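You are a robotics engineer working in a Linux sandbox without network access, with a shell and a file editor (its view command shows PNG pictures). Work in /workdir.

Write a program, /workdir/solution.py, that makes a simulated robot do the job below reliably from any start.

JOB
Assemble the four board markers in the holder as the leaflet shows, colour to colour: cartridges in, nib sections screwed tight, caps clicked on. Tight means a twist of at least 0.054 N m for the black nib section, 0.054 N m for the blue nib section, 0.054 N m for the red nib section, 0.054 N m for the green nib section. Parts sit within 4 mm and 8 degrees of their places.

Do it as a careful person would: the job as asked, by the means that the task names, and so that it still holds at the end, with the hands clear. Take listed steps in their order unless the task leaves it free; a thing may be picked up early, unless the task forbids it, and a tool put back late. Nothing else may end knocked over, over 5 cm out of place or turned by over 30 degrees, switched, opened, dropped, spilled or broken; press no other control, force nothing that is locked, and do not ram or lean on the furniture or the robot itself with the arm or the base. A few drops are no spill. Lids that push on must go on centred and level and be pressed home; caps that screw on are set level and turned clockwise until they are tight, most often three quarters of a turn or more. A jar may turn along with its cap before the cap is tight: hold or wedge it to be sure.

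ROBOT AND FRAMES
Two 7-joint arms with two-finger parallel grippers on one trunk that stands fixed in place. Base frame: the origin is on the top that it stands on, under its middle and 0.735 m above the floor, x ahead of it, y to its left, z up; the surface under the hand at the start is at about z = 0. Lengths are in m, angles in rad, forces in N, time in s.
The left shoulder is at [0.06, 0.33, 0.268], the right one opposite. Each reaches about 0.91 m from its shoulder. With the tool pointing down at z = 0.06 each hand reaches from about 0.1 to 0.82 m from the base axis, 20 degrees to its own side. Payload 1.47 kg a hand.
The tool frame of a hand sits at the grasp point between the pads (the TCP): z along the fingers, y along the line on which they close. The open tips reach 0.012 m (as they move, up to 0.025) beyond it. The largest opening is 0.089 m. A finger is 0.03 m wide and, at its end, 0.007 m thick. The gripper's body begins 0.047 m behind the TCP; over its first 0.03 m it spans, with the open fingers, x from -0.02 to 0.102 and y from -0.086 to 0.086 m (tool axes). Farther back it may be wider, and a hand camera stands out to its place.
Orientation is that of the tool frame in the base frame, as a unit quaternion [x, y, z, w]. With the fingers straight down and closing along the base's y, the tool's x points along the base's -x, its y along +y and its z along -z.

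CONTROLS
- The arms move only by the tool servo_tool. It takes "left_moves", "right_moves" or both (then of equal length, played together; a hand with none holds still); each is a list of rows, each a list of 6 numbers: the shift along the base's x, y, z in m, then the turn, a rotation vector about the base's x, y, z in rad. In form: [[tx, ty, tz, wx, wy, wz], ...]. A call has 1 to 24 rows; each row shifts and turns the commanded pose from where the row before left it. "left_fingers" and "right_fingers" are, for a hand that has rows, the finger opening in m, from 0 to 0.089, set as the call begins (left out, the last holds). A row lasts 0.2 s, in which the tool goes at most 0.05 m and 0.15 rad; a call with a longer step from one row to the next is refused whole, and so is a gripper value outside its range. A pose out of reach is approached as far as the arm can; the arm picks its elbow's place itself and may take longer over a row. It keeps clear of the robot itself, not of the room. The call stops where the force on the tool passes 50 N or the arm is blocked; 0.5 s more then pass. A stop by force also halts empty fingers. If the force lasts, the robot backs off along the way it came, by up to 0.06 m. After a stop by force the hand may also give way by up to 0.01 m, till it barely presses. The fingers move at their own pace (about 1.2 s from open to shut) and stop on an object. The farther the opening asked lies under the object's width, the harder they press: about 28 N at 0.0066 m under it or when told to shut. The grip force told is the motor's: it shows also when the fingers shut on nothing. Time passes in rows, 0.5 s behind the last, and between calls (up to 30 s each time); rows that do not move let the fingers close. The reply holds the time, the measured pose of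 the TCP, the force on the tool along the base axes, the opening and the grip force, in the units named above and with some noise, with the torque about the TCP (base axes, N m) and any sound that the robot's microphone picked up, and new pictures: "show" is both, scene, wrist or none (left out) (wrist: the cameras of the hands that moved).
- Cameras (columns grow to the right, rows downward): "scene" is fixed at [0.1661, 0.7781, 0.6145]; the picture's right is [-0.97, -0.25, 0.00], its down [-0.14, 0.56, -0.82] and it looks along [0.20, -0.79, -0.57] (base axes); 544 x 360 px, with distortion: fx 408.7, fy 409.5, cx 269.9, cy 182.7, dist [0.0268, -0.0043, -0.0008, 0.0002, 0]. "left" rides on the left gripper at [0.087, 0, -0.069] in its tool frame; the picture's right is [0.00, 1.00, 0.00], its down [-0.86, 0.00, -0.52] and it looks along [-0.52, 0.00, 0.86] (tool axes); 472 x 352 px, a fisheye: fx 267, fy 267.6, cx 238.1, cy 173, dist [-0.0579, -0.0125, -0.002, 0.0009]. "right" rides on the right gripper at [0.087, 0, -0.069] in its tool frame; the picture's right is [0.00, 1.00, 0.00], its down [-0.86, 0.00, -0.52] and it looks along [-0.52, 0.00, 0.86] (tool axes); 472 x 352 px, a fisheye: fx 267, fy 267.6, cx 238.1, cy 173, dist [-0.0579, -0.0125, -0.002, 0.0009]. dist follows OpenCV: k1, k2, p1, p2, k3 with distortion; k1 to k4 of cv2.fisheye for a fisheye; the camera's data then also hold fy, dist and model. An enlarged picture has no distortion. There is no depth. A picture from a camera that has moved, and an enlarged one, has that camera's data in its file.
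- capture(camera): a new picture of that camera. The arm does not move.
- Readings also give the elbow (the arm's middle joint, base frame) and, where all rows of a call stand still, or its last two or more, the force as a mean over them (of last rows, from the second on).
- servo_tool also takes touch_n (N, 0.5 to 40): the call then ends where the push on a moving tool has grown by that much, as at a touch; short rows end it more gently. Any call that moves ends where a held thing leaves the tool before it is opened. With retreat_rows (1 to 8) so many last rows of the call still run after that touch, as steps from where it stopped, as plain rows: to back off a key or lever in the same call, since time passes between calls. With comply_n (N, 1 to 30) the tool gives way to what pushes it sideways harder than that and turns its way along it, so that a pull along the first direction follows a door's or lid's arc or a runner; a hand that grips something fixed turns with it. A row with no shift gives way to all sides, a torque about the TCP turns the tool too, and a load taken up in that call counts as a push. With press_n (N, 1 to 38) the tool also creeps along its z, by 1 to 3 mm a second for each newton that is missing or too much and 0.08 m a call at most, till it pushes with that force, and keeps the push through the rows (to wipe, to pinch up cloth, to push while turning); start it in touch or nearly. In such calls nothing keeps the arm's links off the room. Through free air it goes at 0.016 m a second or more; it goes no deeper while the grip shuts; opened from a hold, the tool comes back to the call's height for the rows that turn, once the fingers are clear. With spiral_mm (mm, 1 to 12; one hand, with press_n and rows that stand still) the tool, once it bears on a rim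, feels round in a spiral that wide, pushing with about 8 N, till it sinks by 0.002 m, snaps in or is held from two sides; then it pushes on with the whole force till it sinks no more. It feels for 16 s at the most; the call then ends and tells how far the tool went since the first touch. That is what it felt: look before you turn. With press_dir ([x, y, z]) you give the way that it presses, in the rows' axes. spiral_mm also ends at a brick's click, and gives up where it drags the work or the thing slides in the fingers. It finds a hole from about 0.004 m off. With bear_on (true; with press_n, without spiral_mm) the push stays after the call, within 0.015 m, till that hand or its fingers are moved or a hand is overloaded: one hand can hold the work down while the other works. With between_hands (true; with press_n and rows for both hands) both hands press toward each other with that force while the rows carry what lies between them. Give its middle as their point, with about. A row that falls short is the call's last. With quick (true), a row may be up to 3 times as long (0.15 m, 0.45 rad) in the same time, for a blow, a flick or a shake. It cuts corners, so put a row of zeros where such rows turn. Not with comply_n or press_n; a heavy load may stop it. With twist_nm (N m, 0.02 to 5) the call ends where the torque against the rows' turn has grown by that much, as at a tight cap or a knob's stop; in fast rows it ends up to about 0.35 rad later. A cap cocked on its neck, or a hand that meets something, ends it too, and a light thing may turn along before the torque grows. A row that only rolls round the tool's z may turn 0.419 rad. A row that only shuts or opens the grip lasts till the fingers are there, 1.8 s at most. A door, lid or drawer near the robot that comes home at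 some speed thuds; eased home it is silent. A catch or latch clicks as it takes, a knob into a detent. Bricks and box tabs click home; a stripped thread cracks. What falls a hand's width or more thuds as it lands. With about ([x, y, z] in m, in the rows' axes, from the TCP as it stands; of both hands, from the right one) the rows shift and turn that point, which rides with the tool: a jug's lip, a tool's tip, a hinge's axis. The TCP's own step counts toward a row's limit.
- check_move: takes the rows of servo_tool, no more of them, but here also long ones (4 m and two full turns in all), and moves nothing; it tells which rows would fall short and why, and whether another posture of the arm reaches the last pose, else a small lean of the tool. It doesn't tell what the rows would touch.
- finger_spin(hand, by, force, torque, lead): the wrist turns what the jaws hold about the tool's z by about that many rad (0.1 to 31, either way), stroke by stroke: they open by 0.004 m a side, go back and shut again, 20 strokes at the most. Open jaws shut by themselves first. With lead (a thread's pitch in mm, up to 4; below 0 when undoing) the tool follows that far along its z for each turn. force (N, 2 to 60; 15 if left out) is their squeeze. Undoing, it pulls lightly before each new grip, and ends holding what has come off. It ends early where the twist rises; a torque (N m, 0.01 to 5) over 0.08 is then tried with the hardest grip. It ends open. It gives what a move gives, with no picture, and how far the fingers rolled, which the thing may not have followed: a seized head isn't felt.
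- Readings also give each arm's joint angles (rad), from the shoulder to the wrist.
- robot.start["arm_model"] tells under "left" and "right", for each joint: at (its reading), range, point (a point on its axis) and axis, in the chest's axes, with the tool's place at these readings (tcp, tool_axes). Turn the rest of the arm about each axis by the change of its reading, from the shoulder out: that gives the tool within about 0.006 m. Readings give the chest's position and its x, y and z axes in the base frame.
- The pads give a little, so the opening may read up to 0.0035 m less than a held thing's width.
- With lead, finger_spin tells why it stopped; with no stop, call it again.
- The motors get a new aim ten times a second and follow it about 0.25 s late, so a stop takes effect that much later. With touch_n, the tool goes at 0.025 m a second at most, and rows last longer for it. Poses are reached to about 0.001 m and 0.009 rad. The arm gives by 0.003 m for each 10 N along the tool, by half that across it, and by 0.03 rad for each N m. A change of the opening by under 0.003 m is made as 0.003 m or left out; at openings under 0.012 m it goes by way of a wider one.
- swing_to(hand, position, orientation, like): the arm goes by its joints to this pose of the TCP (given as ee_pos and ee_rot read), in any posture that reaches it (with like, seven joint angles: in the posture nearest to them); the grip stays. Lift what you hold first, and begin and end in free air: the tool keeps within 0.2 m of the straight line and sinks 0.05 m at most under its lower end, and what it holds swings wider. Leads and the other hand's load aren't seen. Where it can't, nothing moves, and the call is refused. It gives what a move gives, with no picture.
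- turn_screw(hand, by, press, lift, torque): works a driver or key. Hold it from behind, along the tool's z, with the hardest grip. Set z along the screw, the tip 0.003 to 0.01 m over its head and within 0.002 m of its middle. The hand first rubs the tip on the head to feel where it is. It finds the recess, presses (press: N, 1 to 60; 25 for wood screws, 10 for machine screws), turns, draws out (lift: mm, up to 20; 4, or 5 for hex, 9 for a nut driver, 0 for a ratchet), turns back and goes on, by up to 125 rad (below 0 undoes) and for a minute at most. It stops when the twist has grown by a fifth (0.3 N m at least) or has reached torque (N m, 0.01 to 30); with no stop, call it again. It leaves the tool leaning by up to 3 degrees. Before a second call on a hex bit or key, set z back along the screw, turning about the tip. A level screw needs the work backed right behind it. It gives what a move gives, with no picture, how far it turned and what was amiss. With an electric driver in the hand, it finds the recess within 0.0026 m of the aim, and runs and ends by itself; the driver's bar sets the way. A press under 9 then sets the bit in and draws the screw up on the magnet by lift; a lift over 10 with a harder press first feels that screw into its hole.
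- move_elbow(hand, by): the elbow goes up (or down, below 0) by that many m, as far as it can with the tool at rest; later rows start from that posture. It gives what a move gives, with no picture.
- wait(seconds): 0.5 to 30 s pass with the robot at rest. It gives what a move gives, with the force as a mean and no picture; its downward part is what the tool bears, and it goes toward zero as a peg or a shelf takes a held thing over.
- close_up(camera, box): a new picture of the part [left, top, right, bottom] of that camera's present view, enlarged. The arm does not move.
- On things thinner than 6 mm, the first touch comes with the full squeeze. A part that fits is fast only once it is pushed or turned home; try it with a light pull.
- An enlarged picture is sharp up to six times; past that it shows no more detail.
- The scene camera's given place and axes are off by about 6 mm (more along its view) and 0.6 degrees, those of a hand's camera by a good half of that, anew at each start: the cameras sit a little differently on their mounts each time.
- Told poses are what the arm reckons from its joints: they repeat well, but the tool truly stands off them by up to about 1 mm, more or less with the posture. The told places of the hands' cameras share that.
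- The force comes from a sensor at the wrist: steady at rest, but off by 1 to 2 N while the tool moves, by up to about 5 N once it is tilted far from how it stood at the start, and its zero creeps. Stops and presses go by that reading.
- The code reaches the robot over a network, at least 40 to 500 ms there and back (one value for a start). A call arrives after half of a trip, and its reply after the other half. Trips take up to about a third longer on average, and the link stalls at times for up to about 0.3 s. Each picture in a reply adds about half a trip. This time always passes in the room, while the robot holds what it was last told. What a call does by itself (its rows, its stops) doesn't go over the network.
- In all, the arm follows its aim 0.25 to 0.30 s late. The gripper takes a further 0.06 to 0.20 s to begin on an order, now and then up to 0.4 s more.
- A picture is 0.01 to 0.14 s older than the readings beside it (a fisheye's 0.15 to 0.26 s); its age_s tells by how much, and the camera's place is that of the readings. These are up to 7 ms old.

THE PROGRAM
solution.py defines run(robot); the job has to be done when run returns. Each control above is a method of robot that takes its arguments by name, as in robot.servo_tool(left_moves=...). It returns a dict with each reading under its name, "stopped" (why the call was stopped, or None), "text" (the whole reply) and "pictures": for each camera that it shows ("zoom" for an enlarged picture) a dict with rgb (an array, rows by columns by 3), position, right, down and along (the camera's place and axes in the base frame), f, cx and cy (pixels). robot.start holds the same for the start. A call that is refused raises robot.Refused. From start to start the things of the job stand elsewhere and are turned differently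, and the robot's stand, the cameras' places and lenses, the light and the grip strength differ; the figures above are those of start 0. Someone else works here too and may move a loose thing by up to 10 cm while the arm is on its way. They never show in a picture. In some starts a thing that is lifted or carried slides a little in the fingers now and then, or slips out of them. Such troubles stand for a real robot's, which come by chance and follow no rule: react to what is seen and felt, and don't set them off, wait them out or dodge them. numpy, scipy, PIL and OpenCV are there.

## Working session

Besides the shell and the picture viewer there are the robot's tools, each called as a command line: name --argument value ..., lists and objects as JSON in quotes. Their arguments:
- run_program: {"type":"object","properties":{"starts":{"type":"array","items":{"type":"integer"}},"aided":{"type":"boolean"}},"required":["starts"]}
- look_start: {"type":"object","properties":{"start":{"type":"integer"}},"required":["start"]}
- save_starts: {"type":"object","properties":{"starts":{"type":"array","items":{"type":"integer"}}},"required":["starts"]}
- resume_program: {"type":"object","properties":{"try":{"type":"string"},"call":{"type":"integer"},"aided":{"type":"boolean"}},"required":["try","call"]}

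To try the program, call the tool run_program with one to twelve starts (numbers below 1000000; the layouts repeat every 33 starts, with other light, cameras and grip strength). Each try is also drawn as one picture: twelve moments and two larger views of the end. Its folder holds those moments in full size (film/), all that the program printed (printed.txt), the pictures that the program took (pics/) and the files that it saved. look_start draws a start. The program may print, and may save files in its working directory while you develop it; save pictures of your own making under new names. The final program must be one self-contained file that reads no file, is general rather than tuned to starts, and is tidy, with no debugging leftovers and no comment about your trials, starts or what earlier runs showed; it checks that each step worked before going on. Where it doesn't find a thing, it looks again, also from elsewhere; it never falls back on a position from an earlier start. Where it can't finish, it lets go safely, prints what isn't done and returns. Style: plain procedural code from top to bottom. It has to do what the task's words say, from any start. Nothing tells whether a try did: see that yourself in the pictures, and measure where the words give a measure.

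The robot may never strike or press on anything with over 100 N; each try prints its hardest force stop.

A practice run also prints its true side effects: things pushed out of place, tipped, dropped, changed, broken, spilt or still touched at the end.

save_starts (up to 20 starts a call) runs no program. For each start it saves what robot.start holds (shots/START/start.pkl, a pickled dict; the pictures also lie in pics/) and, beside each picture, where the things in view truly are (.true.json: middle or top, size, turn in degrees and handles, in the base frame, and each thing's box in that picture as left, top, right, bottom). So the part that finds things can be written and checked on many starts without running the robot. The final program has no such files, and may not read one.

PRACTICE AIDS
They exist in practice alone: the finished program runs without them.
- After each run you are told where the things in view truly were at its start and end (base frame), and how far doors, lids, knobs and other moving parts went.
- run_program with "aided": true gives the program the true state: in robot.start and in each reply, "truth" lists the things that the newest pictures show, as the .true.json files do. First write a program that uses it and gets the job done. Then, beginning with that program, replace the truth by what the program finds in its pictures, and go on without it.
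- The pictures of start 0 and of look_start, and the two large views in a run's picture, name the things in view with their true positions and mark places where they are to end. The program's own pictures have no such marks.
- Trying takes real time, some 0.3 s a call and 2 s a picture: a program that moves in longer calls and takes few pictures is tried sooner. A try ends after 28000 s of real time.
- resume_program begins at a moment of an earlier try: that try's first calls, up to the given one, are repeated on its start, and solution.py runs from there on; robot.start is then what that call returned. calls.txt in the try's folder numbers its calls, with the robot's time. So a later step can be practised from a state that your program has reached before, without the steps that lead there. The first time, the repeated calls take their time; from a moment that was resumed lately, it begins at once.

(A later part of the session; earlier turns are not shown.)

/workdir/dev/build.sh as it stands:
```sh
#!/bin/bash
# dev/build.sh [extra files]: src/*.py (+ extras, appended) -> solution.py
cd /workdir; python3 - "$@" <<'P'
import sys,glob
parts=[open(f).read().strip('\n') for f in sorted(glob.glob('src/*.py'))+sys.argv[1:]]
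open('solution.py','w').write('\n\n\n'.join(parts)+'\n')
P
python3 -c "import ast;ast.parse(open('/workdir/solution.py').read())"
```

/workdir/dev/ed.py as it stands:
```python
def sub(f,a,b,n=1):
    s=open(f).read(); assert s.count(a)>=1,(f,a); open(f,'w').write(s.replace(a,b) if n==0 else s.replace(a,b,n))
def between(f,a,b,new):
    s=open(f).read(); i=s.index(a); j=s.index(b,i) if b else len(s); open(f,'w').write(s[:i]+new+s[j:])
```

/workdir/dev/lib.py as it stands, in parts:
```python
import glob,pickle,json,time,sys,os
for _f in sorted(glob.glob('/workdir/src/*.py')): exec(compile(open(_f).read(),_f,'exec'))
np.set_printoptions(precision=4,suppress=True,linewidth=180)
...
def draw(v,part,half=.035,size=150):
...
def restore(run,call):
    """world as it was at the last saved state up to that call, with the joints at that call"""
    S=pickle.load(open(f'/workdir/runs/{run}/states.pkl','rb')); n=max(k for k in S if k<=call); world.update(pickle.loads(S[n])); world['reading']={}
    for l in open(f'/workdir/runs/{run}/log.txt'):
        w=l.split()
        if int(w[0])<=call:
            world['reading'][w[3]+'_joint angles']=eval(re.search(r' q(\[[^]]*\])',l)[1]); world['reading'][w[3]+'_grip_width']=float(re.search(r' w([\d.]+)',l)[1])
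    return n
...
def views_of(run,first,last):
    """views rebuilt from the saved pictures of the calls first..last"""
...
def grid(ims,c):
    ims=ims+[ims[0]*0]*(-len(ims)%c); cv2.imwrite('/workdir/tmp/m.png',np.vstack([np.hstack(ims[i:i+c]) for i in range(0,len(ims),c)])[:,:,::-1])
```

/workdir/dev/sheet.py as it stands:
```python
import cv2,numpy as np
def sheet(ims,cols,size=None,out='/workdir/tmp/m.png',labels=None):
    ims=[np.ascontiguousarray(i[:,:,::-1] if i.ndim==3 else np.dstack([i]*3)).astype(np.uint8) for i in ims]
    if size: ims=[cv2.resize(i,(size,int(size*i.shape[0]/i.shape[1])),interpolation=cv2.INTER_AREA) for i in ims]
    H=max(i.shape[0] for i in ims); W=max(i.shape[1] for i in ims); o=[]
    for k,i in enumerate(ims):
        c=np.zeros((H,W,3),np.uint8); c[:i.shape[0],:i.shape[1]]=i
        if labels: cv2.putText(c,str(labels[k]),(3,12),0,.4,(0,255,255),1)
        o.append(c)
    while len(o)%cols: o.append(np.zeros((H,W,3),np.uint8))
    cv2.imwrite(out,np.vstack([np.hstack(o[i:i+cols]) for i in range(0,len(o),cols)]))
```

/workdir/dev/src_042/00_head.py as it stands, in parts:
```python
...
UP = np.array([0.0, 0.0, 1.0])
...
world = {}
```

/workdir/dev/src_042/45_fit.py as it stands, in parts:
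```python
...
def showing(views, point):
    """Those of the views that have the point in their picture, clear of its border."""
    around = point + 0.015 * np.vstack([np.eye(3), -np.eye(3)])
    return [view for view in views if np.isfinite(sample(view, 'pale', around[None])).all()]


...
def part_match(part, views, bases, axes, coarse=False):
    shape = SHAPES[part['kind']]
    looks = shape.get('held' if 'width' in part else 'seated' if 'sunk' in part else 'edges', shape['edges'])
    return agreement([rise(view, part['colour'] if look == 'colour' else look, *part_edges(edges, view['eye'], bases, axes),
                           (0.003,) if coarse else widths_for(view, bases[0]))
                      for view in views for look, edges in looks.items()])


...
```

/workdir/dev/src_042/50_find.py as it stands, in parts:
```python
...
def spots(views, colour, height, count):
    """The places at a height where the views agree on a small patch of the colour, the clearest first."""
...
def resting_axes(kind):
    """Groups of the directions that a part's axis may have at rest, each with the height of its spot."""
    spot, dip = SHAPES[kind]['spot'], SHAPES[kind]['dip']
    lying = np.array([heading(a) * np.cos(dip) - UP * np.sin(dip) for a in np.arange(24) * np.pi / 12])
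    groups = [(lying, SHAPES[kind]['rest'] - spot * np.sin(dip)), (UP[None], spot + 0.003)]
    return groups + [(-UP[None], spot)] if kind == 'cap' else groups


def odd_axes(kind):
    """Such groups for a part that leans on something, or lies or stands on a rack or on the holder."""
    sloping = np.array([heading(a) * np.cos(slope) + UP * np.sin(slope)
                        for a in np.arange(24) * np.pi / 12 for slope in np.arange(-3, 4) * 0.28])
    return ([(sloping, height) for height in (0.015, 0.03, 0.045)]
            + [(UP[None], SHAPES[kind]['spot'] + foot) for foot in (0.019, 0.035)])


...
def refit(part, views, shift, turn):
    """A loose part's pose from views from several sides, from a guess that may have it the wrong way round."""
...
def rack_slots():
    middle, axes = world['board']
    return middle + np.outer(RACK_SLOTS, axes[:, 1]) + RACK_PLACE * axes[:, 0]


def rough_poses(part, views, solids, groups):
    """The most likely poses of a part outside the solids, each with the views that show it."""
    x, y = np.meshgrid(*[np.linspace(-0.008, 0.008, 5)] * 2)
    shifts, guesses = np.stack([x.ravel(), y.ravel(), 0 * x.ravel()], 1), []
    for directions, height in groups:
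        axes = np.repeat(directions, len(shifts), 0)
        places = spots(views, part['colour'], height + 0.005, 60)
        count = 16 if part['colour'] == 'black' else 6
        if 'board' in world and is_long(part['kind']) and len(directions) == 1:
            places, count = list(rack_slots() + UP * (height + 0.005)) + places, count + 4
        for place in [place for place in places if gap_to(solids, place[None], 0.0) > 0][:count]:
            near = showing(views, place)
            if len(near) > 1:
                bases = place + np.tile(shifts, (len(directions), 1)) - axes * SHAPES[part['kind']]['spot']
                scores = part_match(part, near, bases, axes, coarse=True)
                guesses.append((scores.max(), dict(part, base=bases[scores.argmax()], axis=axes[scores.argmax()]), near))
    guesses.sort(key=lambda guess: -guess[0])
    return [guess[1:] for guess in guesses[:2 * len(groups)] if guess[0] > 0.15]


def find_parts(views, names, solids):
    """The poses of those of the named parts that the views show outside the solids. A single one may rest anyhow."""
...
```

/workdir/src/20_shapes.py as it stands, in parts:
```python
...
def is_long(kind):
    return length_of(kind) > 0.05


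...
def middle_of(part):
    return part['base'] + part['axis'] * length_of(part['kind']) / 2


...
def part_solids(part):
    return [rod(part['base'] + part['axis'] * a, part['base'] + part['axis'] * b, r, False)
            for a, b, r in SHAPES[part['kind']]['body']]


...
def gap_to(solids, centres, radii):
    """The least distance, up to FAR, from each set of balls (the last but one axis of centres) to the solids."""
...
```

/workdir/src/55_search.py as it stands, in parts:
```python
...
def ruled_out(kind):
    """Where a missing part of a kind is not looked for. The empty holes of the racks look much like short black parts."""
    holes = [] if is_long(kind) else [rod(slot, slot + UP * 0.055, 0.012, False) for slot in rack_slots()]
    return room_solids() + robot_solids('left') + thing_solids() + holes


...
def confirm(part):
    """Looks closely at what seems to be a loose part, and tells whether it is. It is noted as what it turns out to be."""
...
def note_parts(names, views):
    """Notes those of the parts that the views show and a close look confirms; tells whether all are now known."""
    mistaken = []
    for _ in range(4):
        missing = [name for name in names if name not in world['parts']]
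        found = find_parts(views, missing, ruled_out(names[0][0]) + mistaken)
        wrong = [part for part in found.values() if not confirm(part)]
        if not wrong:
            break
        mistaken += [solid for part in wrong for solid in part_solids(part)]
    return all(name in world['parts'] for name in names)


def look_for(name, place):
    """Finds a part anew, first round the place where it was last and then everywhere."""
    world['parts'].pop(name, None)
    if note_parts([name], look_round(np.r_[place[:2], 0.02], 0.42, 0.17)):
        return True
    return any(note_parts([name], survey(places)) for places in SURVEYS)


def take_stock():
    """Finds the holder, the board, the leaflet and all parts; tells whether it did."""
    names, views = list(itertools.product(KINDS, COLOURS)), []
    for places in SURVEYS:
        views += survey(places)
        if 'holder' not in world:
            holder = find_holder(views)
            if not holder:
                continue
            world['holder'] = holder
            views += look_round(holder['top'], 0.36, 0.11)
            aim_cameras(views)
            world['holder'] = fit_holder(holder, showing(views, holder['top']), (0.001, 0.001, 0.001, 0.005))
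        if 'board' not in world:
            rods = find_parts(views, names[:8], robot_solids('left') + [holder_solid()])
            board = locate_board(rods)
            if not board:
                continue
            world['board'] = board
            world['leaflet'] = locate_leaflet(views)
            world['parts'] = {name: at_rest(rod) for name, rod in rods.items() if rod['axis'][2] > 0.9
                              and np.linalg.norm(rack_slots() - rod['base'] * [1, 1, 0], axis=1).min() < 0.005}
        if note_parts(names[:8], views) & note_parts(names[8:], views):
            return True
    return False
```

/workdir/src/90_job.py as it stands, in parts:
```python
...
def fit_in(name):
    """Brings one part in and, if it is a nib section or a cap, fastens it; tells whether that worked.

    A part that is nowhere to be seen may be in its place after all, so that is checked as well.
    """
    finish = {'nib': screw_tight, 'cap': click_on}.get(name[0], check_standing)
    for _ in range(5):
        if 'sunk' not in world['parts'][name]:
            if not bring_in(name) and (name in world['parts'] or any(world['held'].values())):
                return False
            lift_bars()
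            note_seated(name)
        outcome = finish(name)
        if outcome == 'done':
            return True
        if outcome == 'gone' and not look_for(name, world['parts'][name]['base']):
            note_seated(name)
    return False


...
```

```bash
cd /workdir; rm -rf dev/src_044; cp -r src dev/src_044; N=16 python3 dev/odd.py runs/044_start* | cut -c1-150
```

```text
runs/044_start66 1476 real 1620 sim 2508.7 spirals 2 | All four markers are assembled.
  -- cap blue
  1239 in hand 0.76/0.37 nom (-0.6 0.1 -0.2) turn -0.018 true-nom(tool)(0.4 0.1 -2.0) tilt2
  -- cap red
  1308 in hand 0.68/0.25 nom (-1.1 -0.1 -0.7) turn -0.000 true-nom(tool)(-0.3 -0.0 -2.0) tilt1
runs/044_start67 1363 real 1562 sim 2357.3 spirals 1 | All four markers are assembled.
  146 REFUSED swing_to left [1.26, -0.16, 0.36, 2.15, -0.27, 1.15, -0.35] it found no way there; nothing moved
  149 REFUSED swing_to left [1.26, -0.16, 0.36, 2.15, -0.27, 1.15, -0.35] it found no way there; nothing moved
  152 REFUSED swing_to left [1.26, -0.16, 0.36, 2.15, -0.27, 1.15, -0.35] it found no way there; nothing moved
  152 TRAVEL FAILED
runs/044_start70 1552 real 1798 sim 2741.9 spirals 2 | All four markers are assembled.
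  -- cap red
  1372 REFUSED swing_to left [-0.37, -1.0, 1.03, 2.62, 0.25, 1.87, 2.3] it found no way there; nothing moved
  1375 REFUSED swing_to left [-0.37, -1.0, 1.03, 2.62, 0.25, 1.87, 2.3] it found no way there; nothing moved
  1378 REFUSED swing_to left [-0.37, -1.0, 1.03, 2.62, 0.25, 1.87, 2.3] it found no way there; nothing moved
  1378 TRAVEL FAILED
  1378 COME_DOWN blocked
  1378 TAKE blocked
  1433 in hand 0.76/0.35 FIT (1.7 -0.1 -1.9) turn 0.140 true-nom(tool)(0.2 -0.2 -0.4) tilt1
runs/044_start72 1691 real 1861 sim 2659.7 spirals 2 | All four markers are assembled.
  200 confirm black cap False 0.34->0.42 (244.0 258.1 25.6) up0.9 err(-217.0 152.1 6.6) tilt90
  210 confirm black cap False 0.55->0.18 (519.1 752.9 49.0) up0.3 err(58.1 646.9 30.0) tilt90
  221 confirm black cap False 0.54->0.16 (422.3 724.2 15.0) up0.1 err(-38.7 618.2 -4.0) tilt90
  221 confirm black cap False 0.44->0.36 (315.7 130.7 41.1) up-1.0 err(-145.3 24.7 22.1) tilt90
  -- nib green
  1102 target 0.29 err(-1.1 -0.0 0.5) tilt0 None
  1103 LOOK_FOR_HOLDER (319.0 105.9 40.3)
  1125 target 0.29 err(-0.3 0.8 0.5) tilt0 None
  -- cap blue
  1324 REFUSED swing_to right [1.35, 0.03, 0.0, 2.13, 0.34, 0.8, 1.17] it found no way there; nothing moved
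  1327 REFUSED swing_to right [1.35, 0.03, 0.0, 2.13, 0.34, 0.8, 1.17] it found no way there; nothing moved
  1330 REFUSED swing_to right [1.35, 0.03, 0.0, 2.13, 0.34, 0.8, 1.17] it found no way there; nothing moved
  1330 TRAVEL FAILED
  1330 COME_DOWN blocked
  1330 TAKE blocked
  1369 REFUSED swing_to right [0.84, 0.11, 0.42, 2.05, 0.55, 0.95, -2.2] it found no way there; nothing moved
runs/044_start74 1347 real 1487 sim 2068.9 spirals 0 | All four markers are assembled.
  -- nib black
  445 in hand 0.98/0.53 nom (0.2 -0.1 -1.4) turn 0.163 true-nom(tool)(-2.0 0.2 2.1) tilt8
runs/044_start88 1486 real 1692 sim 2606.8 spirals 2 | All four markers are assembled.
  -- nib red
  883 in hand 0.85/0.58 nom (-1.9 0.4 1.1) turn -0.035 true-nom(tool)(-0.4 -0.1 -1.8) tilt2
runs/044_start90 1455 real 1643 sim 2510.5 spirals 2 | All four markers are assembled.

runs/044_start91 1422 real 1501 sim 2135.6 spirals 3 | All four markers are assembled.
  -- cartridge blue
  360 LOOK_FOR_HOLDER (395.9 301.1 39.3)
  -- nib red
  844 in hand 0.87/0.60 nom (0.4 -0.1 -1.5) turn 0.089 true-nom(tool)(-0.7 0.4 0.4) tilt4
  -- cap blue
  1248 in hand 0.72/0.09 FIT (-1.5 0.0 -2.3) turn 0.073 true-nom(tool)(-0.8 -0.3 -3.6) tilt5
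runs/044_start92 1396 real 1559 sim 2344.1 spirals 0 | All four markers are assembled.
  119 REFUSED swing_to left [1.72, -0.19, -0.05, 2.18, -0.33, 1.18, -0.28] it found no way there; nothing moved
  -- nib blue
  584 REFUSED swing_to left [0.96, -0.22, 0.05, 2.47, 1.26, -0.17, -1.09] it found no way there; nothing moved
  -- nib green
  897 see 0.47 moved (-2.6 -1.6 0.0) err(1.6 -1.3 2.6) tilt117
runs/044_start93 1368 real 1482 sim 2135.1 spirals 3 | All four markers are assembled.
  -- cap green
  1307 REFUSED swing_to left [1.65, -0.64, -0.32, 2.45, 1.43, 0.16, -1.5] it found no way there; nothing moved
runs/044_start94 1463 real 1580 sim 2184.8 spirals 2 | All four markers are assembled.
  -- nib black
  440 ! servo stopped in row 5 (left hand): the held thing left the tool; the commanded pose is now the measured one 
  441 TAKE gone
  -- nib green
  968 REFUSED swing_to left [-0.9, 0.48, 2.14, 2.14, -0.17, 2.53, -2.36] it found no way there; nothing moved
  969 REFUSED swing_to left [-0.61, 0.02, 1.52, 2.19, 0.01, 2.23, -1.58] it found no way there; nothing moved
  971 REFUSED swing_to left [-0.81, 0.53, 1.8, 2.24, -0.07, 2.23, -2.16] it found no way there; nothing moved
  971 TRAVEL FAILED
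  971 COME_DOWN blocked
  971 TAKE blocked
  -- cap black
  1194 in hand 0.68/0.48 nom (-0.4 0.2 -0.4) turn 0.001 true-nom(tool)(0.8 0.1 -1.9) tilt1
  -- cap green
  1395 target 0.29 err(0.7 0.6 -1.3) tilt0 None
  1396 LOOK_FOR_HOLDER (334.4 255.7 39.5)
  1419 target 0.29 err(0.5 0.6 -1.5) tilt0 None
runs/044_start95 1431 real 1473 sim 2135.0 spirals 1 | All four markers are assembled.
  -- nib red
  846 REFUSED swing_to left [-0.6, -0.51, 0.85, 2.38, 0.49, 2.3, -1.55] it found no way there; nothing moved
```

```bash
cd /workdir && sed -n 1,22p runs/044_start72/trace.txt | cut -c1-200; grep -h "confirm black.*True" runs/04[0-4]*/trace.txt | awk '$1<260{print $4,$6}' | sort | awk '{printf "%s %s | ", $1,$2}' | cut -c1-3000
```

```text
15 calibrate right True (0.0 1.8 -0.7)
27 calibrate left True (0.1 4.0 0.4)
116  confirm red cap True 0.94->0.96 (320.3 -60.4 18.4) up-0.0 err(0.3 0.6 -0.6) tilt90
129  confirm blue nib True 0.90->0.96 (191.3 168.5 17.0) up-0.1 err(0.3 0.5 -0.0) tilt98
140  confirm green cap True 0.88->0.90 (180.2 -115.9 18.4) up-0.0 
153  confirm blue cap True 0.87->0.94 (134.9 229.8 14.7) up-0.3 err(0.9 -0.2 -0.3) tilt109
163  confirm green nib True 0.86->0.89 (404.4 95.4 17.0) up-0.1 err(0.4 0.4 -0.0) tilt98
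178  confirm red nib True 0.84->0.95 (92.7 120.3 9.0) up-0.1 err(-0.3 -0.7 -0.0) tilt98
190  confirm black nib True 0.74->0.81 (242.4 261.4 17.0) up-0.1 err(-0.6 0.4 -0.0) tilt98
200  confirm black cap False 0.34->0.42 (244.0 258.1 25.6) up0.9 err(-217.0 152.1 6.6) tilt90
210  confirm black cap False 0.55->0.18 (519.1 752.9 49.0) up0.3 err(58.1 646.9 30.0) tilt90
221  confirm black cap False 0.54->0.16 (422.3 724.2 15.0) up0.1 err(-38.7 618.2 -4.0) tilt90
221  confirm black cap False 0.44->0.36 (315.7 130.7 41.1) up-1.0 err(-145.3 24.7 22.1) tilt90
326  confirm black cap True 0.51->0.70 (460.4 106.2 18.4) up-0.0 err(-0.6 0.2 -0.6) tilt90
326 stock True holder 0.8731732108240087 missing [] [0.57, 0.54, 0.52, 0.5, 0.5, 0.49, 0.41, 0.4, 0.96, 0.96, 0.9, 0.94, 0.89, 0.95, 0.81, 0.7]
326 == barrel black
326  take left b-0 open+16 roll0.0 grip2.5 cost8.5
333   see 0.45 moved (0.5 0.2 0.0) err(0.1 0.1 -0.5) tilt0
348  in hand 0.71/0.55 nom (-1.5 0.3 0.7) turn -0.002 true-nom(tool)(-0.7 0.5 -0.2) tilt1
348  target holder 0.81 (0.5 -0.2 0.0)
351     ! servo  went [0.0003, 0.0003, -0.0001]
351  lower_in (-0.4 1.0 -0.6)
cap 0.45->0.54 | cap 0.49->0.60 | cap 0.55->0.75 | cap 0.57->0.78 | cap 0.57->0.78 | cap 0.67->0.67 | cap 0.69->0.80 | cap 0.70->0.82 | cap 0.70->0.82 | cap 0.71->0.68 | cap 0.71->0.82 | cap 0.71->0.83 | cap 0.73->0.65 | cap 0.75->0.80 | cap 0.75->0.81 | cap 0.75->0.84 | cap 0.76->0.84 | cap 0.77->0.77 | cap 0.77->0.81 | cap 0.78->0.81 | cap 0.78->0.81 | cap 0.78->0.81 | cap 0.79->0.76 | cap 0.79->0.77 | cap 0.79->0.81 | cap 0.79->0.82 | cap 0.79->0.83 | cap 0.79->0.84 | cap 0.79->0.84 | cap 0.80->0.76 | cap 0.80->0.80 | cap 0.80->0.81 | cap 0.80->0.82 | cap 0.80->0.82 | cap 0.81->0.78 | cap 0.81->0.83 | cap 0.81->0.83 | cap 0.82->0.81 | cap 0.82->0.83 | cap 0.82->0.83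 | cap 0.82->0.86 | cap 0.82->0.86 | cap 0.83->0.83 | cap 0.83->0.84 | cap 0.83->0.85 | cap 0.83->0.86 | cap 0.84->0.81 | cap 0.84->0.84 | cap 0.84->0.86 | cap 0.84->0.86 | cap 0.84->0.86 | cap 0.84->0.87 | cap 0.85->0.84 | cap 0.86->0.86 | cap 0.86->0.89 | cap 0.87->0.86 | cap 0.87->0.90 | cartridge 0.30->0.38 | cartridge 0.48->0.63 | nib 0.45->0.60 | nib 0.54->0.61 | nib 0.54->0.72 | nib 0.54->0.74 | nib 0.55->0.72 | nib 0.57->0.73 | nib 0.57->0.83 | nib 0.59->0.77 | nib 0.60->0.68 | nib 0.60->0.76 | nib 0.61->0.68 | nib 0.61->0.76 | nib 0.61->0.77 | nib 0.63->0.87 | nib 0.65->0.65 | nib 0.65->0.84 | nib 0.69->0.85 | nib 0.70->0.83 | nib 0.72->0.65 | nib 0.73->0.82 | nib 0.74->0.81 | nib 0.75->0.83 | nib 0.77->0.80 | nib 0.77->0.82 | nib 0.78->0.80 | nib 0.78->0.84 | nib 0.78->0.85 | nib 0.79->0.63 | nib 0.79->0.81 | nib 0.79->0.82 | nib 0.79->0.83 | nib 0.79->0.83 | nib 0.79->0.87 | nib 0.80->0.64 | nib 0.80->0.65 | nib 0.80->0.87 | nib 0.81->0.64 | nib 0.81->0.66 | nib 0.81->0.84 | nib 0.81->0.85 | nib 0.81->0.88 | nib 0.82->0.65 | nib 0.82->0.68 | nib 0.82->0.83 | nib 0.82->0.84 | nib 0.82->0.86 | nib 0.82->0.87 | nib 0.82->0.88 | nib 0.82->0.89 | nib 0.83->0.86 | nib 0.83->0.87 | nib 0.85->0.68 | nib 0.85->0.87 | nib 0.85->0.89 | nib 0.85->0.90 | nib 0.86->0.89 | nib 0.86->0.90 | 
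```

```bash
cd /workdir && export OMP_NUM_THREADS=1 OPENBLAS_NUM_THREADS=1; cat > tmp/t6.py <<'E'
exec(open('/workdir/dev/lib.py').read())
run='044_start72'; restore(run,326); cap=world['parts'].pop(('cap','black')); c=middle_of(cap)
V=views_of(run,28,105); W=views_of(run,222,315); print(len(V),len(W))
near=showing(V,c); print([v['n'] for v in near],[v['n'] for v in showing(W,c)])
grid([draw(v,cap,.06,220) for v in near+showing(W,c)][:15],5)
for X in (V,V+W):
    P=[p for p in spots(X,'black',.016,60) if gap_to(ruled_out('cap'),p[None],0.)>0]
    d=[np.linalg.norm((p-c)[:2]) for p in P]; print(len(P),np.argmin(d),min(d))
    print('true match',part_match(cap,showing(X,c),cap['base'][None],cap['axis'][None]),[round(float(part_match(cap,[v],cap['base'][None],cap['axis'][None])[0]),2) for v in showing(X,c)])
    for g,n in rough_poses(dict(kind='cap',colour='black'),X,ruled_out('cap'),resting_axes('cap')+odd_axes('cap')):
        f=refit(g,n,.003,.1); print(len(n),middle_of(f).round(3),f['axis'].round(1),round(f['match'],2))
E
python3 tmp/t6.py
```

```text
20 23
[30, 33, 37, 56, 65, 68, 72, 100] [262, 284, 288, 293, 296, 299, 304]
31 3 0.013840802834081635
true match [0.4686] [0.32, 0.63, 0.58, 0.54, 0.09, 0.52, 0.55, 0.55]
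2 [0.451 0.746 0.049] [-0.2 -0.8  0.5] 0.54
2 [0.457 0.746 0.032] [-0.2 -0.8  0.6] 0.55
3 [0.432 0.224 0.047] [-0.2  0.6  0.8] 0.51
4 [0.515 0.194 0.049] [-0.1 -0.5  0.9] 0.47
10 [0.322 0.081 0.06 ] [ 0.  -0.1  1. ] 0.36
6 [0.505 0.093 0.034] [-0.1 -0.9  0.5] 0.4
5 [0.424 0.321 0.014] [-0.2 -1.   0.1] 0.42
8 [0.31  0.191 0.051] [0.  0.6 0.8] 0.37
11 [0.321 0.082 0.041] [-0.  0. -1.] 0.34
2 [-0.054 -0.019  0.024] [ 0.7 -0.2  0.7] 0.48
5 [0.423 0.321 0.015] [-0.2 -0.9  0.3] 0.43
7 [0.31  0.177 0.059] [ 0.  -0.3  1. ] 0.37
8 [0.315 0.14  0.052] [0.  0.4 0.9] 0.36
2 [-0.05  -0.014  0.016] [ 1.   0.2 -0.1] 0.39
2 [-0.074  0.001  0.048] [ 0.8 -0.2  0.6] 0.39
4 [0.516 0.189 0.044] [-0. -0.  1.] 0.42
29 3 0.01802705299412057
true match [0.5053] [0.32, 0.63, 0.58, 0.54, 0.09, 0.52, 0.55, 0.55, 0.27, 0.61, 0.35, 0.72, 0.6, 0.61, 0.65]
13 [0.46  0.107 0.019] [-0.4 -0.9 -0. ] 0.51
16 [0.322 0.081 0.061] [ 0.  -0.1  1. ] 0.33
13 [0.46  0.107 0.019] [-0.4 -0.9 -0. ] 0.52
17 [0.322 0.082 0.042] [ 0.  -0.1  1. ] 0.33
15 [0.46  0.106 0.019] [-0.4 -0.9 -0. ] 0.52
3 [-0.044 -0.016  0.021] [1.  0.1 0. ] 0.36
12 [0.423 0.327 0.017] [-0.6 -0.6  0.6] 0.38
2 [0.013 0.763 0.035] [ 0.6 -0.6  0.5] 0.4
12 [0.435 0.333 0.017] [0.9 0.2 0.3] 0.35
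13 [0.315 0.14  0.051] [-0.   0.5  0.9] 0.33
13 [0.309 0.181 0.061] [-0.1 -0.   1. ] 0.29
13 [0.328 0.032 0.06 ] [0.1 0.1 1. ] 0.33
17 [0.32  0.092 0.051] [-0.   0.5  0.8] 0.34
14 [0.317 0.175 0.052] [ 0.4 -0.4  0.8] 0.33
15 [0.452 0.098 0.019] [-0.7 -0.1  0.7] 0.36
12 [0.237 0.261 0.025] [0. 0. 1.] 0.34
```

View /workdir/tmp/m.png

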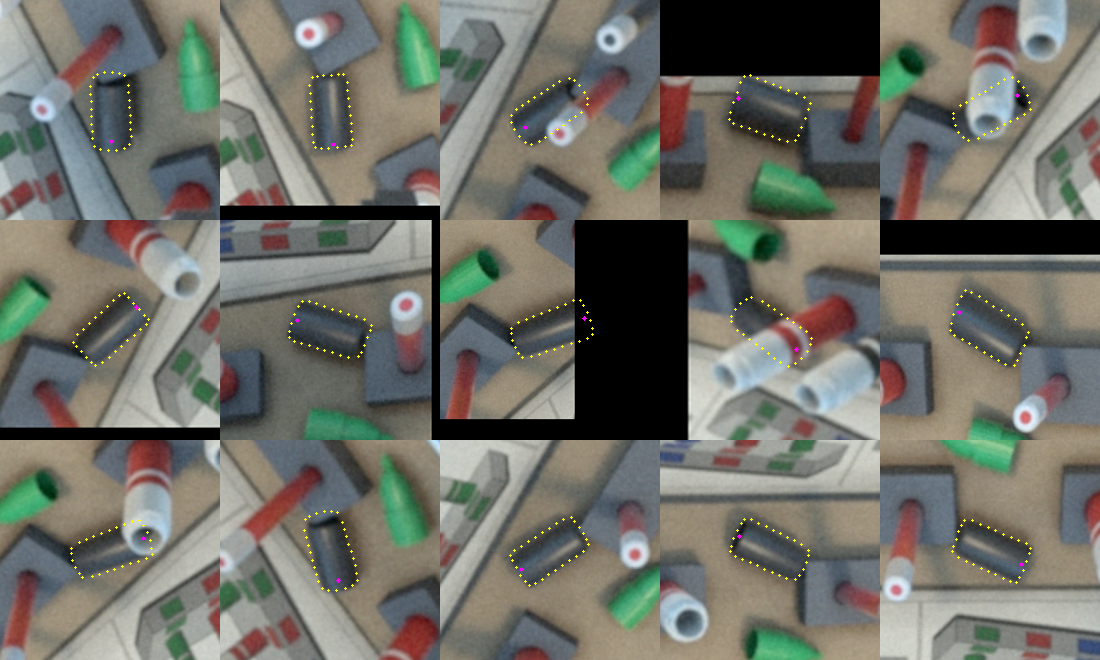

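```bash
cd /workdir && export OMP_NUM_THREADS=1 OPENBLAS_NUM_THREADS=1; python3 - <<'E'
exec(open('dev/ed.py').read())
f='src/50_find.py'
sub(f,'''    """The most likely poses of a part outside the solids, each with the views that show it."""
    x, y = np.meshgrid(*[np.linspace(-0.008, 0.008, 5)] * 2)
''','''    """The most likely poses of a part outside the solids, each with the views that show it.

    Black spots are many, and run together with shadows and racks, so more of them are tried, and more widely.
    """
    reach, count = (4, 16) if part['colour'] == 'black' else (2, 6)
    x, y = np.meshgrid(*[np.arange(-reach, reach + 1) * 0.004] * 2)
''')
sub(f,'''        places = spots(views, part['colour'], height + 0.005, 60)
        count = 16 if part['colour'] == 'black' else 6
        if 'board' in world and is_long(part['kind']) and len(directions) == 1:
            places, count = list(rack_slots() + UP * (height + 0.005)) + places, count + 4
        for place in [place for place in places if gap_to(solids, place[None], 0.0) > 0][:count]:
''','''        places, more = spots(views, part['colour'], height + 0.005, 60), 0
        if 'board' in world and is_long(part['kind']) and len(directions) == 1:
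            places, more = list(rack_slots() + UP * (height + 0.005)) + places, 4
        for place in [place for place in places if gap_to(solids, place[None], 0.0) > 0][:count + more]:
''')
E
time python3 tmp/t6.py; cat tmp/t5.py
```

```text
20 23
[30, 33, 37, 56, 65, 68, 72, 100] [262, 284, 288, 293, 296, 299, 304]
31 3 0.013840802834081635
true match [0.4686] [0.32, 0.63, 0.58, 0.54, 0.09, 0.52, 0.55, 0.55]
2 [0.451 0.75  0.05 ] [-0.1 -0.9  0.3] 0.54
2 [0.457 0.746 0.032] [-0.2 -0.8  0.6] 0.55
8 [0.46  0.106 0.02 ] [-0.4 -0.9 -0. ] 0.48
7 [0.46  0.107 0.019] [-0.4 -0.9 -0. ] 0.47
6 [0.46  0.106 0.02 ] [-0.4 -0.9 -0. ] 0.46
8 [0.46  0.106 0.02 ] [-0.4 -0.9 -0. ] 0.48
7 [0.46  0.107 0.019] [-0.4 -0.9 -0. ] 0.47
3 [0.432 0.224 0.047] [-0.2  0.6  0.8] 0.51
4 [0.515 0.194 0.049] [-0.1 -0.5  0.9] 0.47
10 [0.322 0.081 0.06 ] [ 0.  -0.1  1. ] 0.36
6 [0.46  0.107 0.02 ] [-0.4 -0.9 -0. ] 0.46
2 [-0.049 -0.014  0.017] [-0.5 -0.3  0.8] 0.42
6 [0.505 0.093 0.034] [-0.1 -0.9  0.5] 0.4
5 [0.424 0.321 0.014] [-0.2 -1.   0.1] 0.42
8 [0.309 0.191 0.051] [-0.1  0.5  0.8] 0.35
11 [0.321 0.082 0.041] [-0.  0. -1.] 0.34
29 3 0.01802705299412057
true match [0.5053] [0.32, 0.63, 0.58, 0.54, 0.09, 0.52, 0.55, 0.55, 0.27, 0.61, 0.35, 0.72, 0.6, 0.61, 0.65]
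13 [0.46  0.107 0.019] [-0.4 -0.9 -0. ] 0.52
15 [0.46  0.107 0.019] [-0.4 -0.9 -0. ] 0.52
15 [0.46  0.106 0.019] [-0.4 -0.9 -0. ] 0.52
13 [0.46  0.107 0.019] [-0.4 -0.9 -0. ] 0.52
2 [ 0.657 -0.166  0.036] [-0.8 -0.2  0.6] 0.52
17 [0.427 0.222 0.022] [-0.7  0.5 -0.5] 0.4
16 [0.322 0.081 0.061] [ 0.  -0.1  1. ] 0.33
12 [0.256 0.264 0.023] [0.  0.2 1. ] 0.43
3 [-0.046 -0.015  0.017] [-0.5 -0.4  0.8] 0.43
17 [0.322 0.082 0.041] [-0.  0. -1.] 0.32
12 [0.423 0.327 0.017] [-0.6 -0.6  0.6] 0.38
12 [0.422 0.327 0.019] [-0.6 -0.6  0.5] 0.36
2 [0.013 0.763 0.035] [ 0.6 -0.6  0.5] 0.4
13 [0.315 0.14  0.051] [-0.   0.5  0.9] 0.33
13 [0.309 0.181 0.061] [-0.1 -0.   1. ] 0.29
13 [0.329 0.032 0.06 ] [0.1 0.1 1. ] 0.34
exec(open('/workdir/dev/lib.py').read())
for s in map(int,sys.argv[1:]):
    d=cached(s); t0=time.time(); T=d['truth']; world.pop('board',None); world['parts']={}
    h=world['holder']=d['holder']
    found=find_parts(d['views'],NAMES[:8],robot_solids('left')+[holder_solid()])
    b=locate_board(found)
    if b is None: print(s,'no board'); continue
    world['board']=b; L=world['leaflet']=locate_leaflet(d['views']); world['parts']={n:at_rest(p) for n,p in found.items()}
    found=dict(world['parts']); found.update(find_parts(d['views'],NAMES[8:],room_solids()+robot_solids('left')+thing_solids()))
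    bad=[]; errs=[]
    for n in NAMES:
        if n not in found: bad.append(f'{n} missing'); continue
        e=(middle_of(found[n])-T[tname(n)]['centre'])*1e3 if tname(n) in T else np.zeros(3)
        errs.append(e)
        if np.abs(e).max()>3 or found[n]['match']<(.42 if n in NAMES[:8] else .6) or (n in NAMES[:8] and found[n]['axis'][2]<1): bad.append(f"{n[1]} {n[0]} {found[n]['match']:.2f} {e.round().astype(int)} {found[n]['axis'][2]:.3f}")
    print(s,f'{time.time()-t0:.0f}s rms {np.sqrt(np.mean(np.square(errs[:8]),0)).round(1)}',bad,flush=True)
real	1m9.088s
user	1m7.452s
sys	0m2.577s
```

```bash
cd /workdir && export OMP_NUM_THREADS=1 OPENBLAS_NUM_THREADS=1; python3 - <<'E'
exec(open('dev/ed.py').read())
f='src/50_find.py'
sub(f,'''    guesses.sort(key=lambda guess: -guess[0])
    return [guess[1:] for guess in guesses[:2 * len(groups)] if guess[0] > 0.15]
''','''    distinct = []
    for score, guess, near in sorted(guesses, key=lambda guess: -guess[0]):
        if score > 0.15 and all(np.linalg.norm(guess['base'] - other['base']) > 0.006 for other, _ in distinct):
            distinct.append((guess, near))
    return distinct[:2 * len(groups)]
''')
f='src/55_search.py'
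between(f,'    for _ in range(4):\n        missing','    return all(name in world','''    for _ in range(5):
        missing = [name for name in names if name not in world['parts']]
        found = find_parts(views, missing, ruled_out(names[0][0]) + mistaken)
        if not found:
            break
        mistaken += [solid for part in found.values() if not confirm(part) for solid in part_solids(part)]
''')
sub(f,'''    """Finds the holder, the board, the leaflet and all parts; tells whether it did."""''','''    """Finds the holder, the board, the leaflet and, as far as they show, the parts; tells whether work can begin."""''')
sub(f,'''        if note_parts(names[:8], views) & note_parts(names[8:], views):
            return True
    return False''','''        if note_parts(names[:8], views) & note_parts(names[8:], views):
            break
    return 'board' in world''')
f='src/90_job.py'
sub(f,'''    finish = {'nib': screw_tight, 'cap': click_on}.get(name[0], check_standing)
''','''    finish = {'nib': screw_tight, 'cap': click_on}.get(name[0], check_standing)
    if name not in world['parts'] and not look_for(name, world['board'][0]):
        return False
''')
E
ls /tmp/cal*.pkl | wc -l; S=$(ls /tmp/cal*.pkl | grep -o '[0-9]\+' | sort -n); A=$(echo $S | cut -d' ' -f1-12); B=$(echo $S | cut -d' ' -f13-); (timeout 570 python3 tmp/t5.py $A > tmp/t5a.txt 2>&1 &); timeout 560 python3 tmp/t5.py $B > tmp/t5b.txt 2>&1; sleep 15; cat tmp/t5a.txt tmp/t5b.txt | cut -c1-220
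```

```text
22
1 37s rms [0.4 0.5 0.5] ['black cap 0.54 [-2 -1  0] -0.036']
2 29s rms [0.7 1.4 0.5] ['blue nib 0.82 [0 2 3] -0.155', 'black cap 0.49 [0 2 1] -0.044', 'red cap 0.71 [-2  3  5] -0.130']
3 32s rms [92.7 81.3 12.9] ['green barrel 0.34 [-262 -230  -36] 0.023', 'green cap 0.33 [0 0 0] 0.999']
4 31s rms [0.7 0.5 0.5] []
5 33s rms [0.5 0.8 0.5] []
6 30s rms [0.4 0.3 0.5] []
7 30s rms [0.5 0.8 0.5] []
8 34s rms [0.7 0.5 0.5] []
9 33s rms [0.5 0.5 0.5] []
10 28s rms [0.4 0.6 0.5] ['black nib 0.51 [0 0 0] -0.163', 'green nib 0.51 [-2  1 -1] -0.122']
13 34s rms [0.2 0.7 0.5] ['black nib 0.53 [-1  1  1] -0.129']
14 35s rms [0.8 0.2 0.5] []
18 31s rms [0.4 0.4 0.5] []
19 32s rms [0.9 0.5 0.5] []
23 30s rms [0.7 1.  0.5] []
24 27s rms [0.3 0.6 0.5] []
25 32s rms [0.6 0.9 0.5] ['blue barrel 0.40 [ 0  1 -1] 1.000', "('nib', 'green') missing"]
26 33s rms [0.4 1.  0.5] ['green nib 0.51 [-1  1  3] -0.233']
30 29s rms [0.3 0.7 0.5] []
31 31s rms [0.6 1.1 0.5] []
```

```bash
cd /workdir && export OMP_NUM_THREADS=1 OPENBLAS_NUM_THREADS=1; sed -i "s#glob.glob('/workdir/src/\*.py')#glob.glob(os.environ.get('SRC','/workdir/src')+'/*.py')#" dev/lib.py; SRC=/workdir/dev/src_044 python3 tmp/t5.py 3 25 | cut -c1-200 & (timeout 560 python3 tmp/d1.py 29 32 28 > tmp/d1b.txt 2>&1); wait; cut -c1-3 tmp/d1b.txt | sort | uniq -c; grep BAD tmp/d1b.txt; cat tmp/t5a.txt tmp/t5b.txt | grep -E "^(11|12) "
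```

```text
3 48s rms [92.7 81.3 12.8] ['green barrel 0.34 [-262 -230  -36] 0.022', 'green cap 0.33 [0 0 0] 0.999']
25 33s rms [0.6 0.9 0.5] ['blue barrel 0.40 [ 0  1 -1] 1.000', "('nib', 'green') missing"]
      5 BAD
     30 ok 
BAD 28 black cartridge z0.027 t74 shown3 29s 0.41 e10 t81 -> 0.42 e12 t84
BAD 28 green nib z0.063 t0 shown3 3s 0.71 e5 t9 -> 0.67 e4 t10
BAD 29 black cartridge z0.092 t0 shown3 12s 0.38 e266 t110
BAD 29 green cartridge z0.060 t0 shown3 1s 0.31 e71 t87
BAD 32 black cap z0.019 t90 shown3 11s 0.61 e159 t8
11 37s rms [0.2 0.5 0.5] []
12 47s rms [0.4 0.6 0.5] []
```

```bash
cd /workdir && dev/build.sh && python3 - <<'E'
import ast,re,collections
src=open('solution.py').read(); t=ast.parse(src)
names=collections.Counter(n.id for n in ast.walk(t) if isinstance(n,ast.Name) and isinstance(n.ctx,ast.Load))
for n in t.body:
    if isinstance(n,ast.FunctionDef):
        if not names[n.name]: print('unused fn',n.name)
        st={x.id for x in ast.walk(n) if isinstance(x,ast.Name) and isinstance(x.ctx,ast.Store)}|{a.arg for a in n.args.args}
        ld={x.id for x in ast.walk(n) if isinstance(x,ast.Name) and isinstance(x.ctx,ast.Load)}
        if st-ld-{'_'}: print('unused local',n.name,st-ld-{'_'})
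        top={m.name for m in t.body if isinstance(m,ast.FunctionDef)}
        if st&top: print('shadows',n.name,st&top)
        if not ast.get_docstring(n): print('nodoc',n.name,end='; ')
    elif isinstance(n,ast.Assign):
        for x in n.targets:
            if not names[x.id]: print('unused const',x.id)
print()
for i,l in enumerate(src.split('\n'),1):
    if len(l)>120: print(i,len(l),l.strip()[:60])
print(len(src.split('\n')))
E
```

```text
nodoc unit; nodoc heading; nodoc angle_between; nodoc in_range; unused const FULLY_OPEN
nodoc length_of; nodoc radius_of; nodoc is_long; nodoc is_upright; nodoc middle_of; nodoc box; nodoc rod; nodoc part_solids; nodoc holder_solid; nodoc lift_bars; nodoc command; nodoc reading; nodoc tool_pose; nodoc servo_to; nodoc set_fingers; nodoc pixels_of; nodoc holder_match; nodoc part_match; nodoc rack_slots; nodoc survey; nodoc note_seated; shadows take_stock {'rod'}
nodoc with_posture; nodoc cheapest; shadows plan_move {'take'}
nodoc let_go; nodoc seen_end_on; shadows good_places {'take'}
unused fn run
nodoc run; 
153 121 ('side', 0.038, 0.042, 0.0027, 0.0027, 1), ('side', 0.042, 0
162 134 # hue: the length of its coloured stretch. spot: the place w
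184 123 rest=0.0058, dip=0, hue=0.081, spot=0.062, grip=(0.069, 0.10
190 122 edges=dict(colour=[('side', 0, 0.036, 0.0108, 0.0101, 8), ('
249 121 side += [(0, inner + 0.014, tip - 0.05, 0.017), (0, knuckle,
322 125 rod([-0.02, 0, 0.12], [-0.16, 0, 0.62], 0.04, True), rod([-0
529 122 """Takes the arm through free air to a posture, and tells wh
680 122 return np.minimum(np.linalg.norm([rise(view, c, points, ways
803 124 return agreement([rise(view, part['colour'] if look == 'colo
952 121 guesses.append((scores.max(), dict(part, base=bases[scores.a
1030 121 [(0.25, 0.68), (0.47, 0.66), (0.5, 0.39), (0.3, 0.39), (0.06
1095 122 """Where a missing part of a kind is not looked for. The emp
1108 122 """Looks closely at what seems to be a loose part, and tells
1224 128 loads.append(dict(kind=kind, colour=part['colour'], base=cor
1337 123 if gaps.min() > min(gaps[0], 0.002) - 0.001 and (np.abs((mid
1353 124 if len(options) < 6 and room_for_fingers(stance['opening'], 
1374 124 room = np.array([gap_to(thing_solids(name), grid[:, None], r
1478 129 fit = fit_part(max(fits, key=lambda fit: fit['match']), view
1586 124 if there and (looked or seat is not None) and lower_in(hand,
1603 121 stance = still_held(hand) and best_stance(hand, world['held'
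1688 124 pose = dict(load=load, p=part['base'] - R @ load['base'], R=
1692 126 options.append(dict(stance, rolls=rolls, cost=stance['cost']
1707 126 servo(stance['hand'], p - here, UP * (roll - now), turn_step
1906
```

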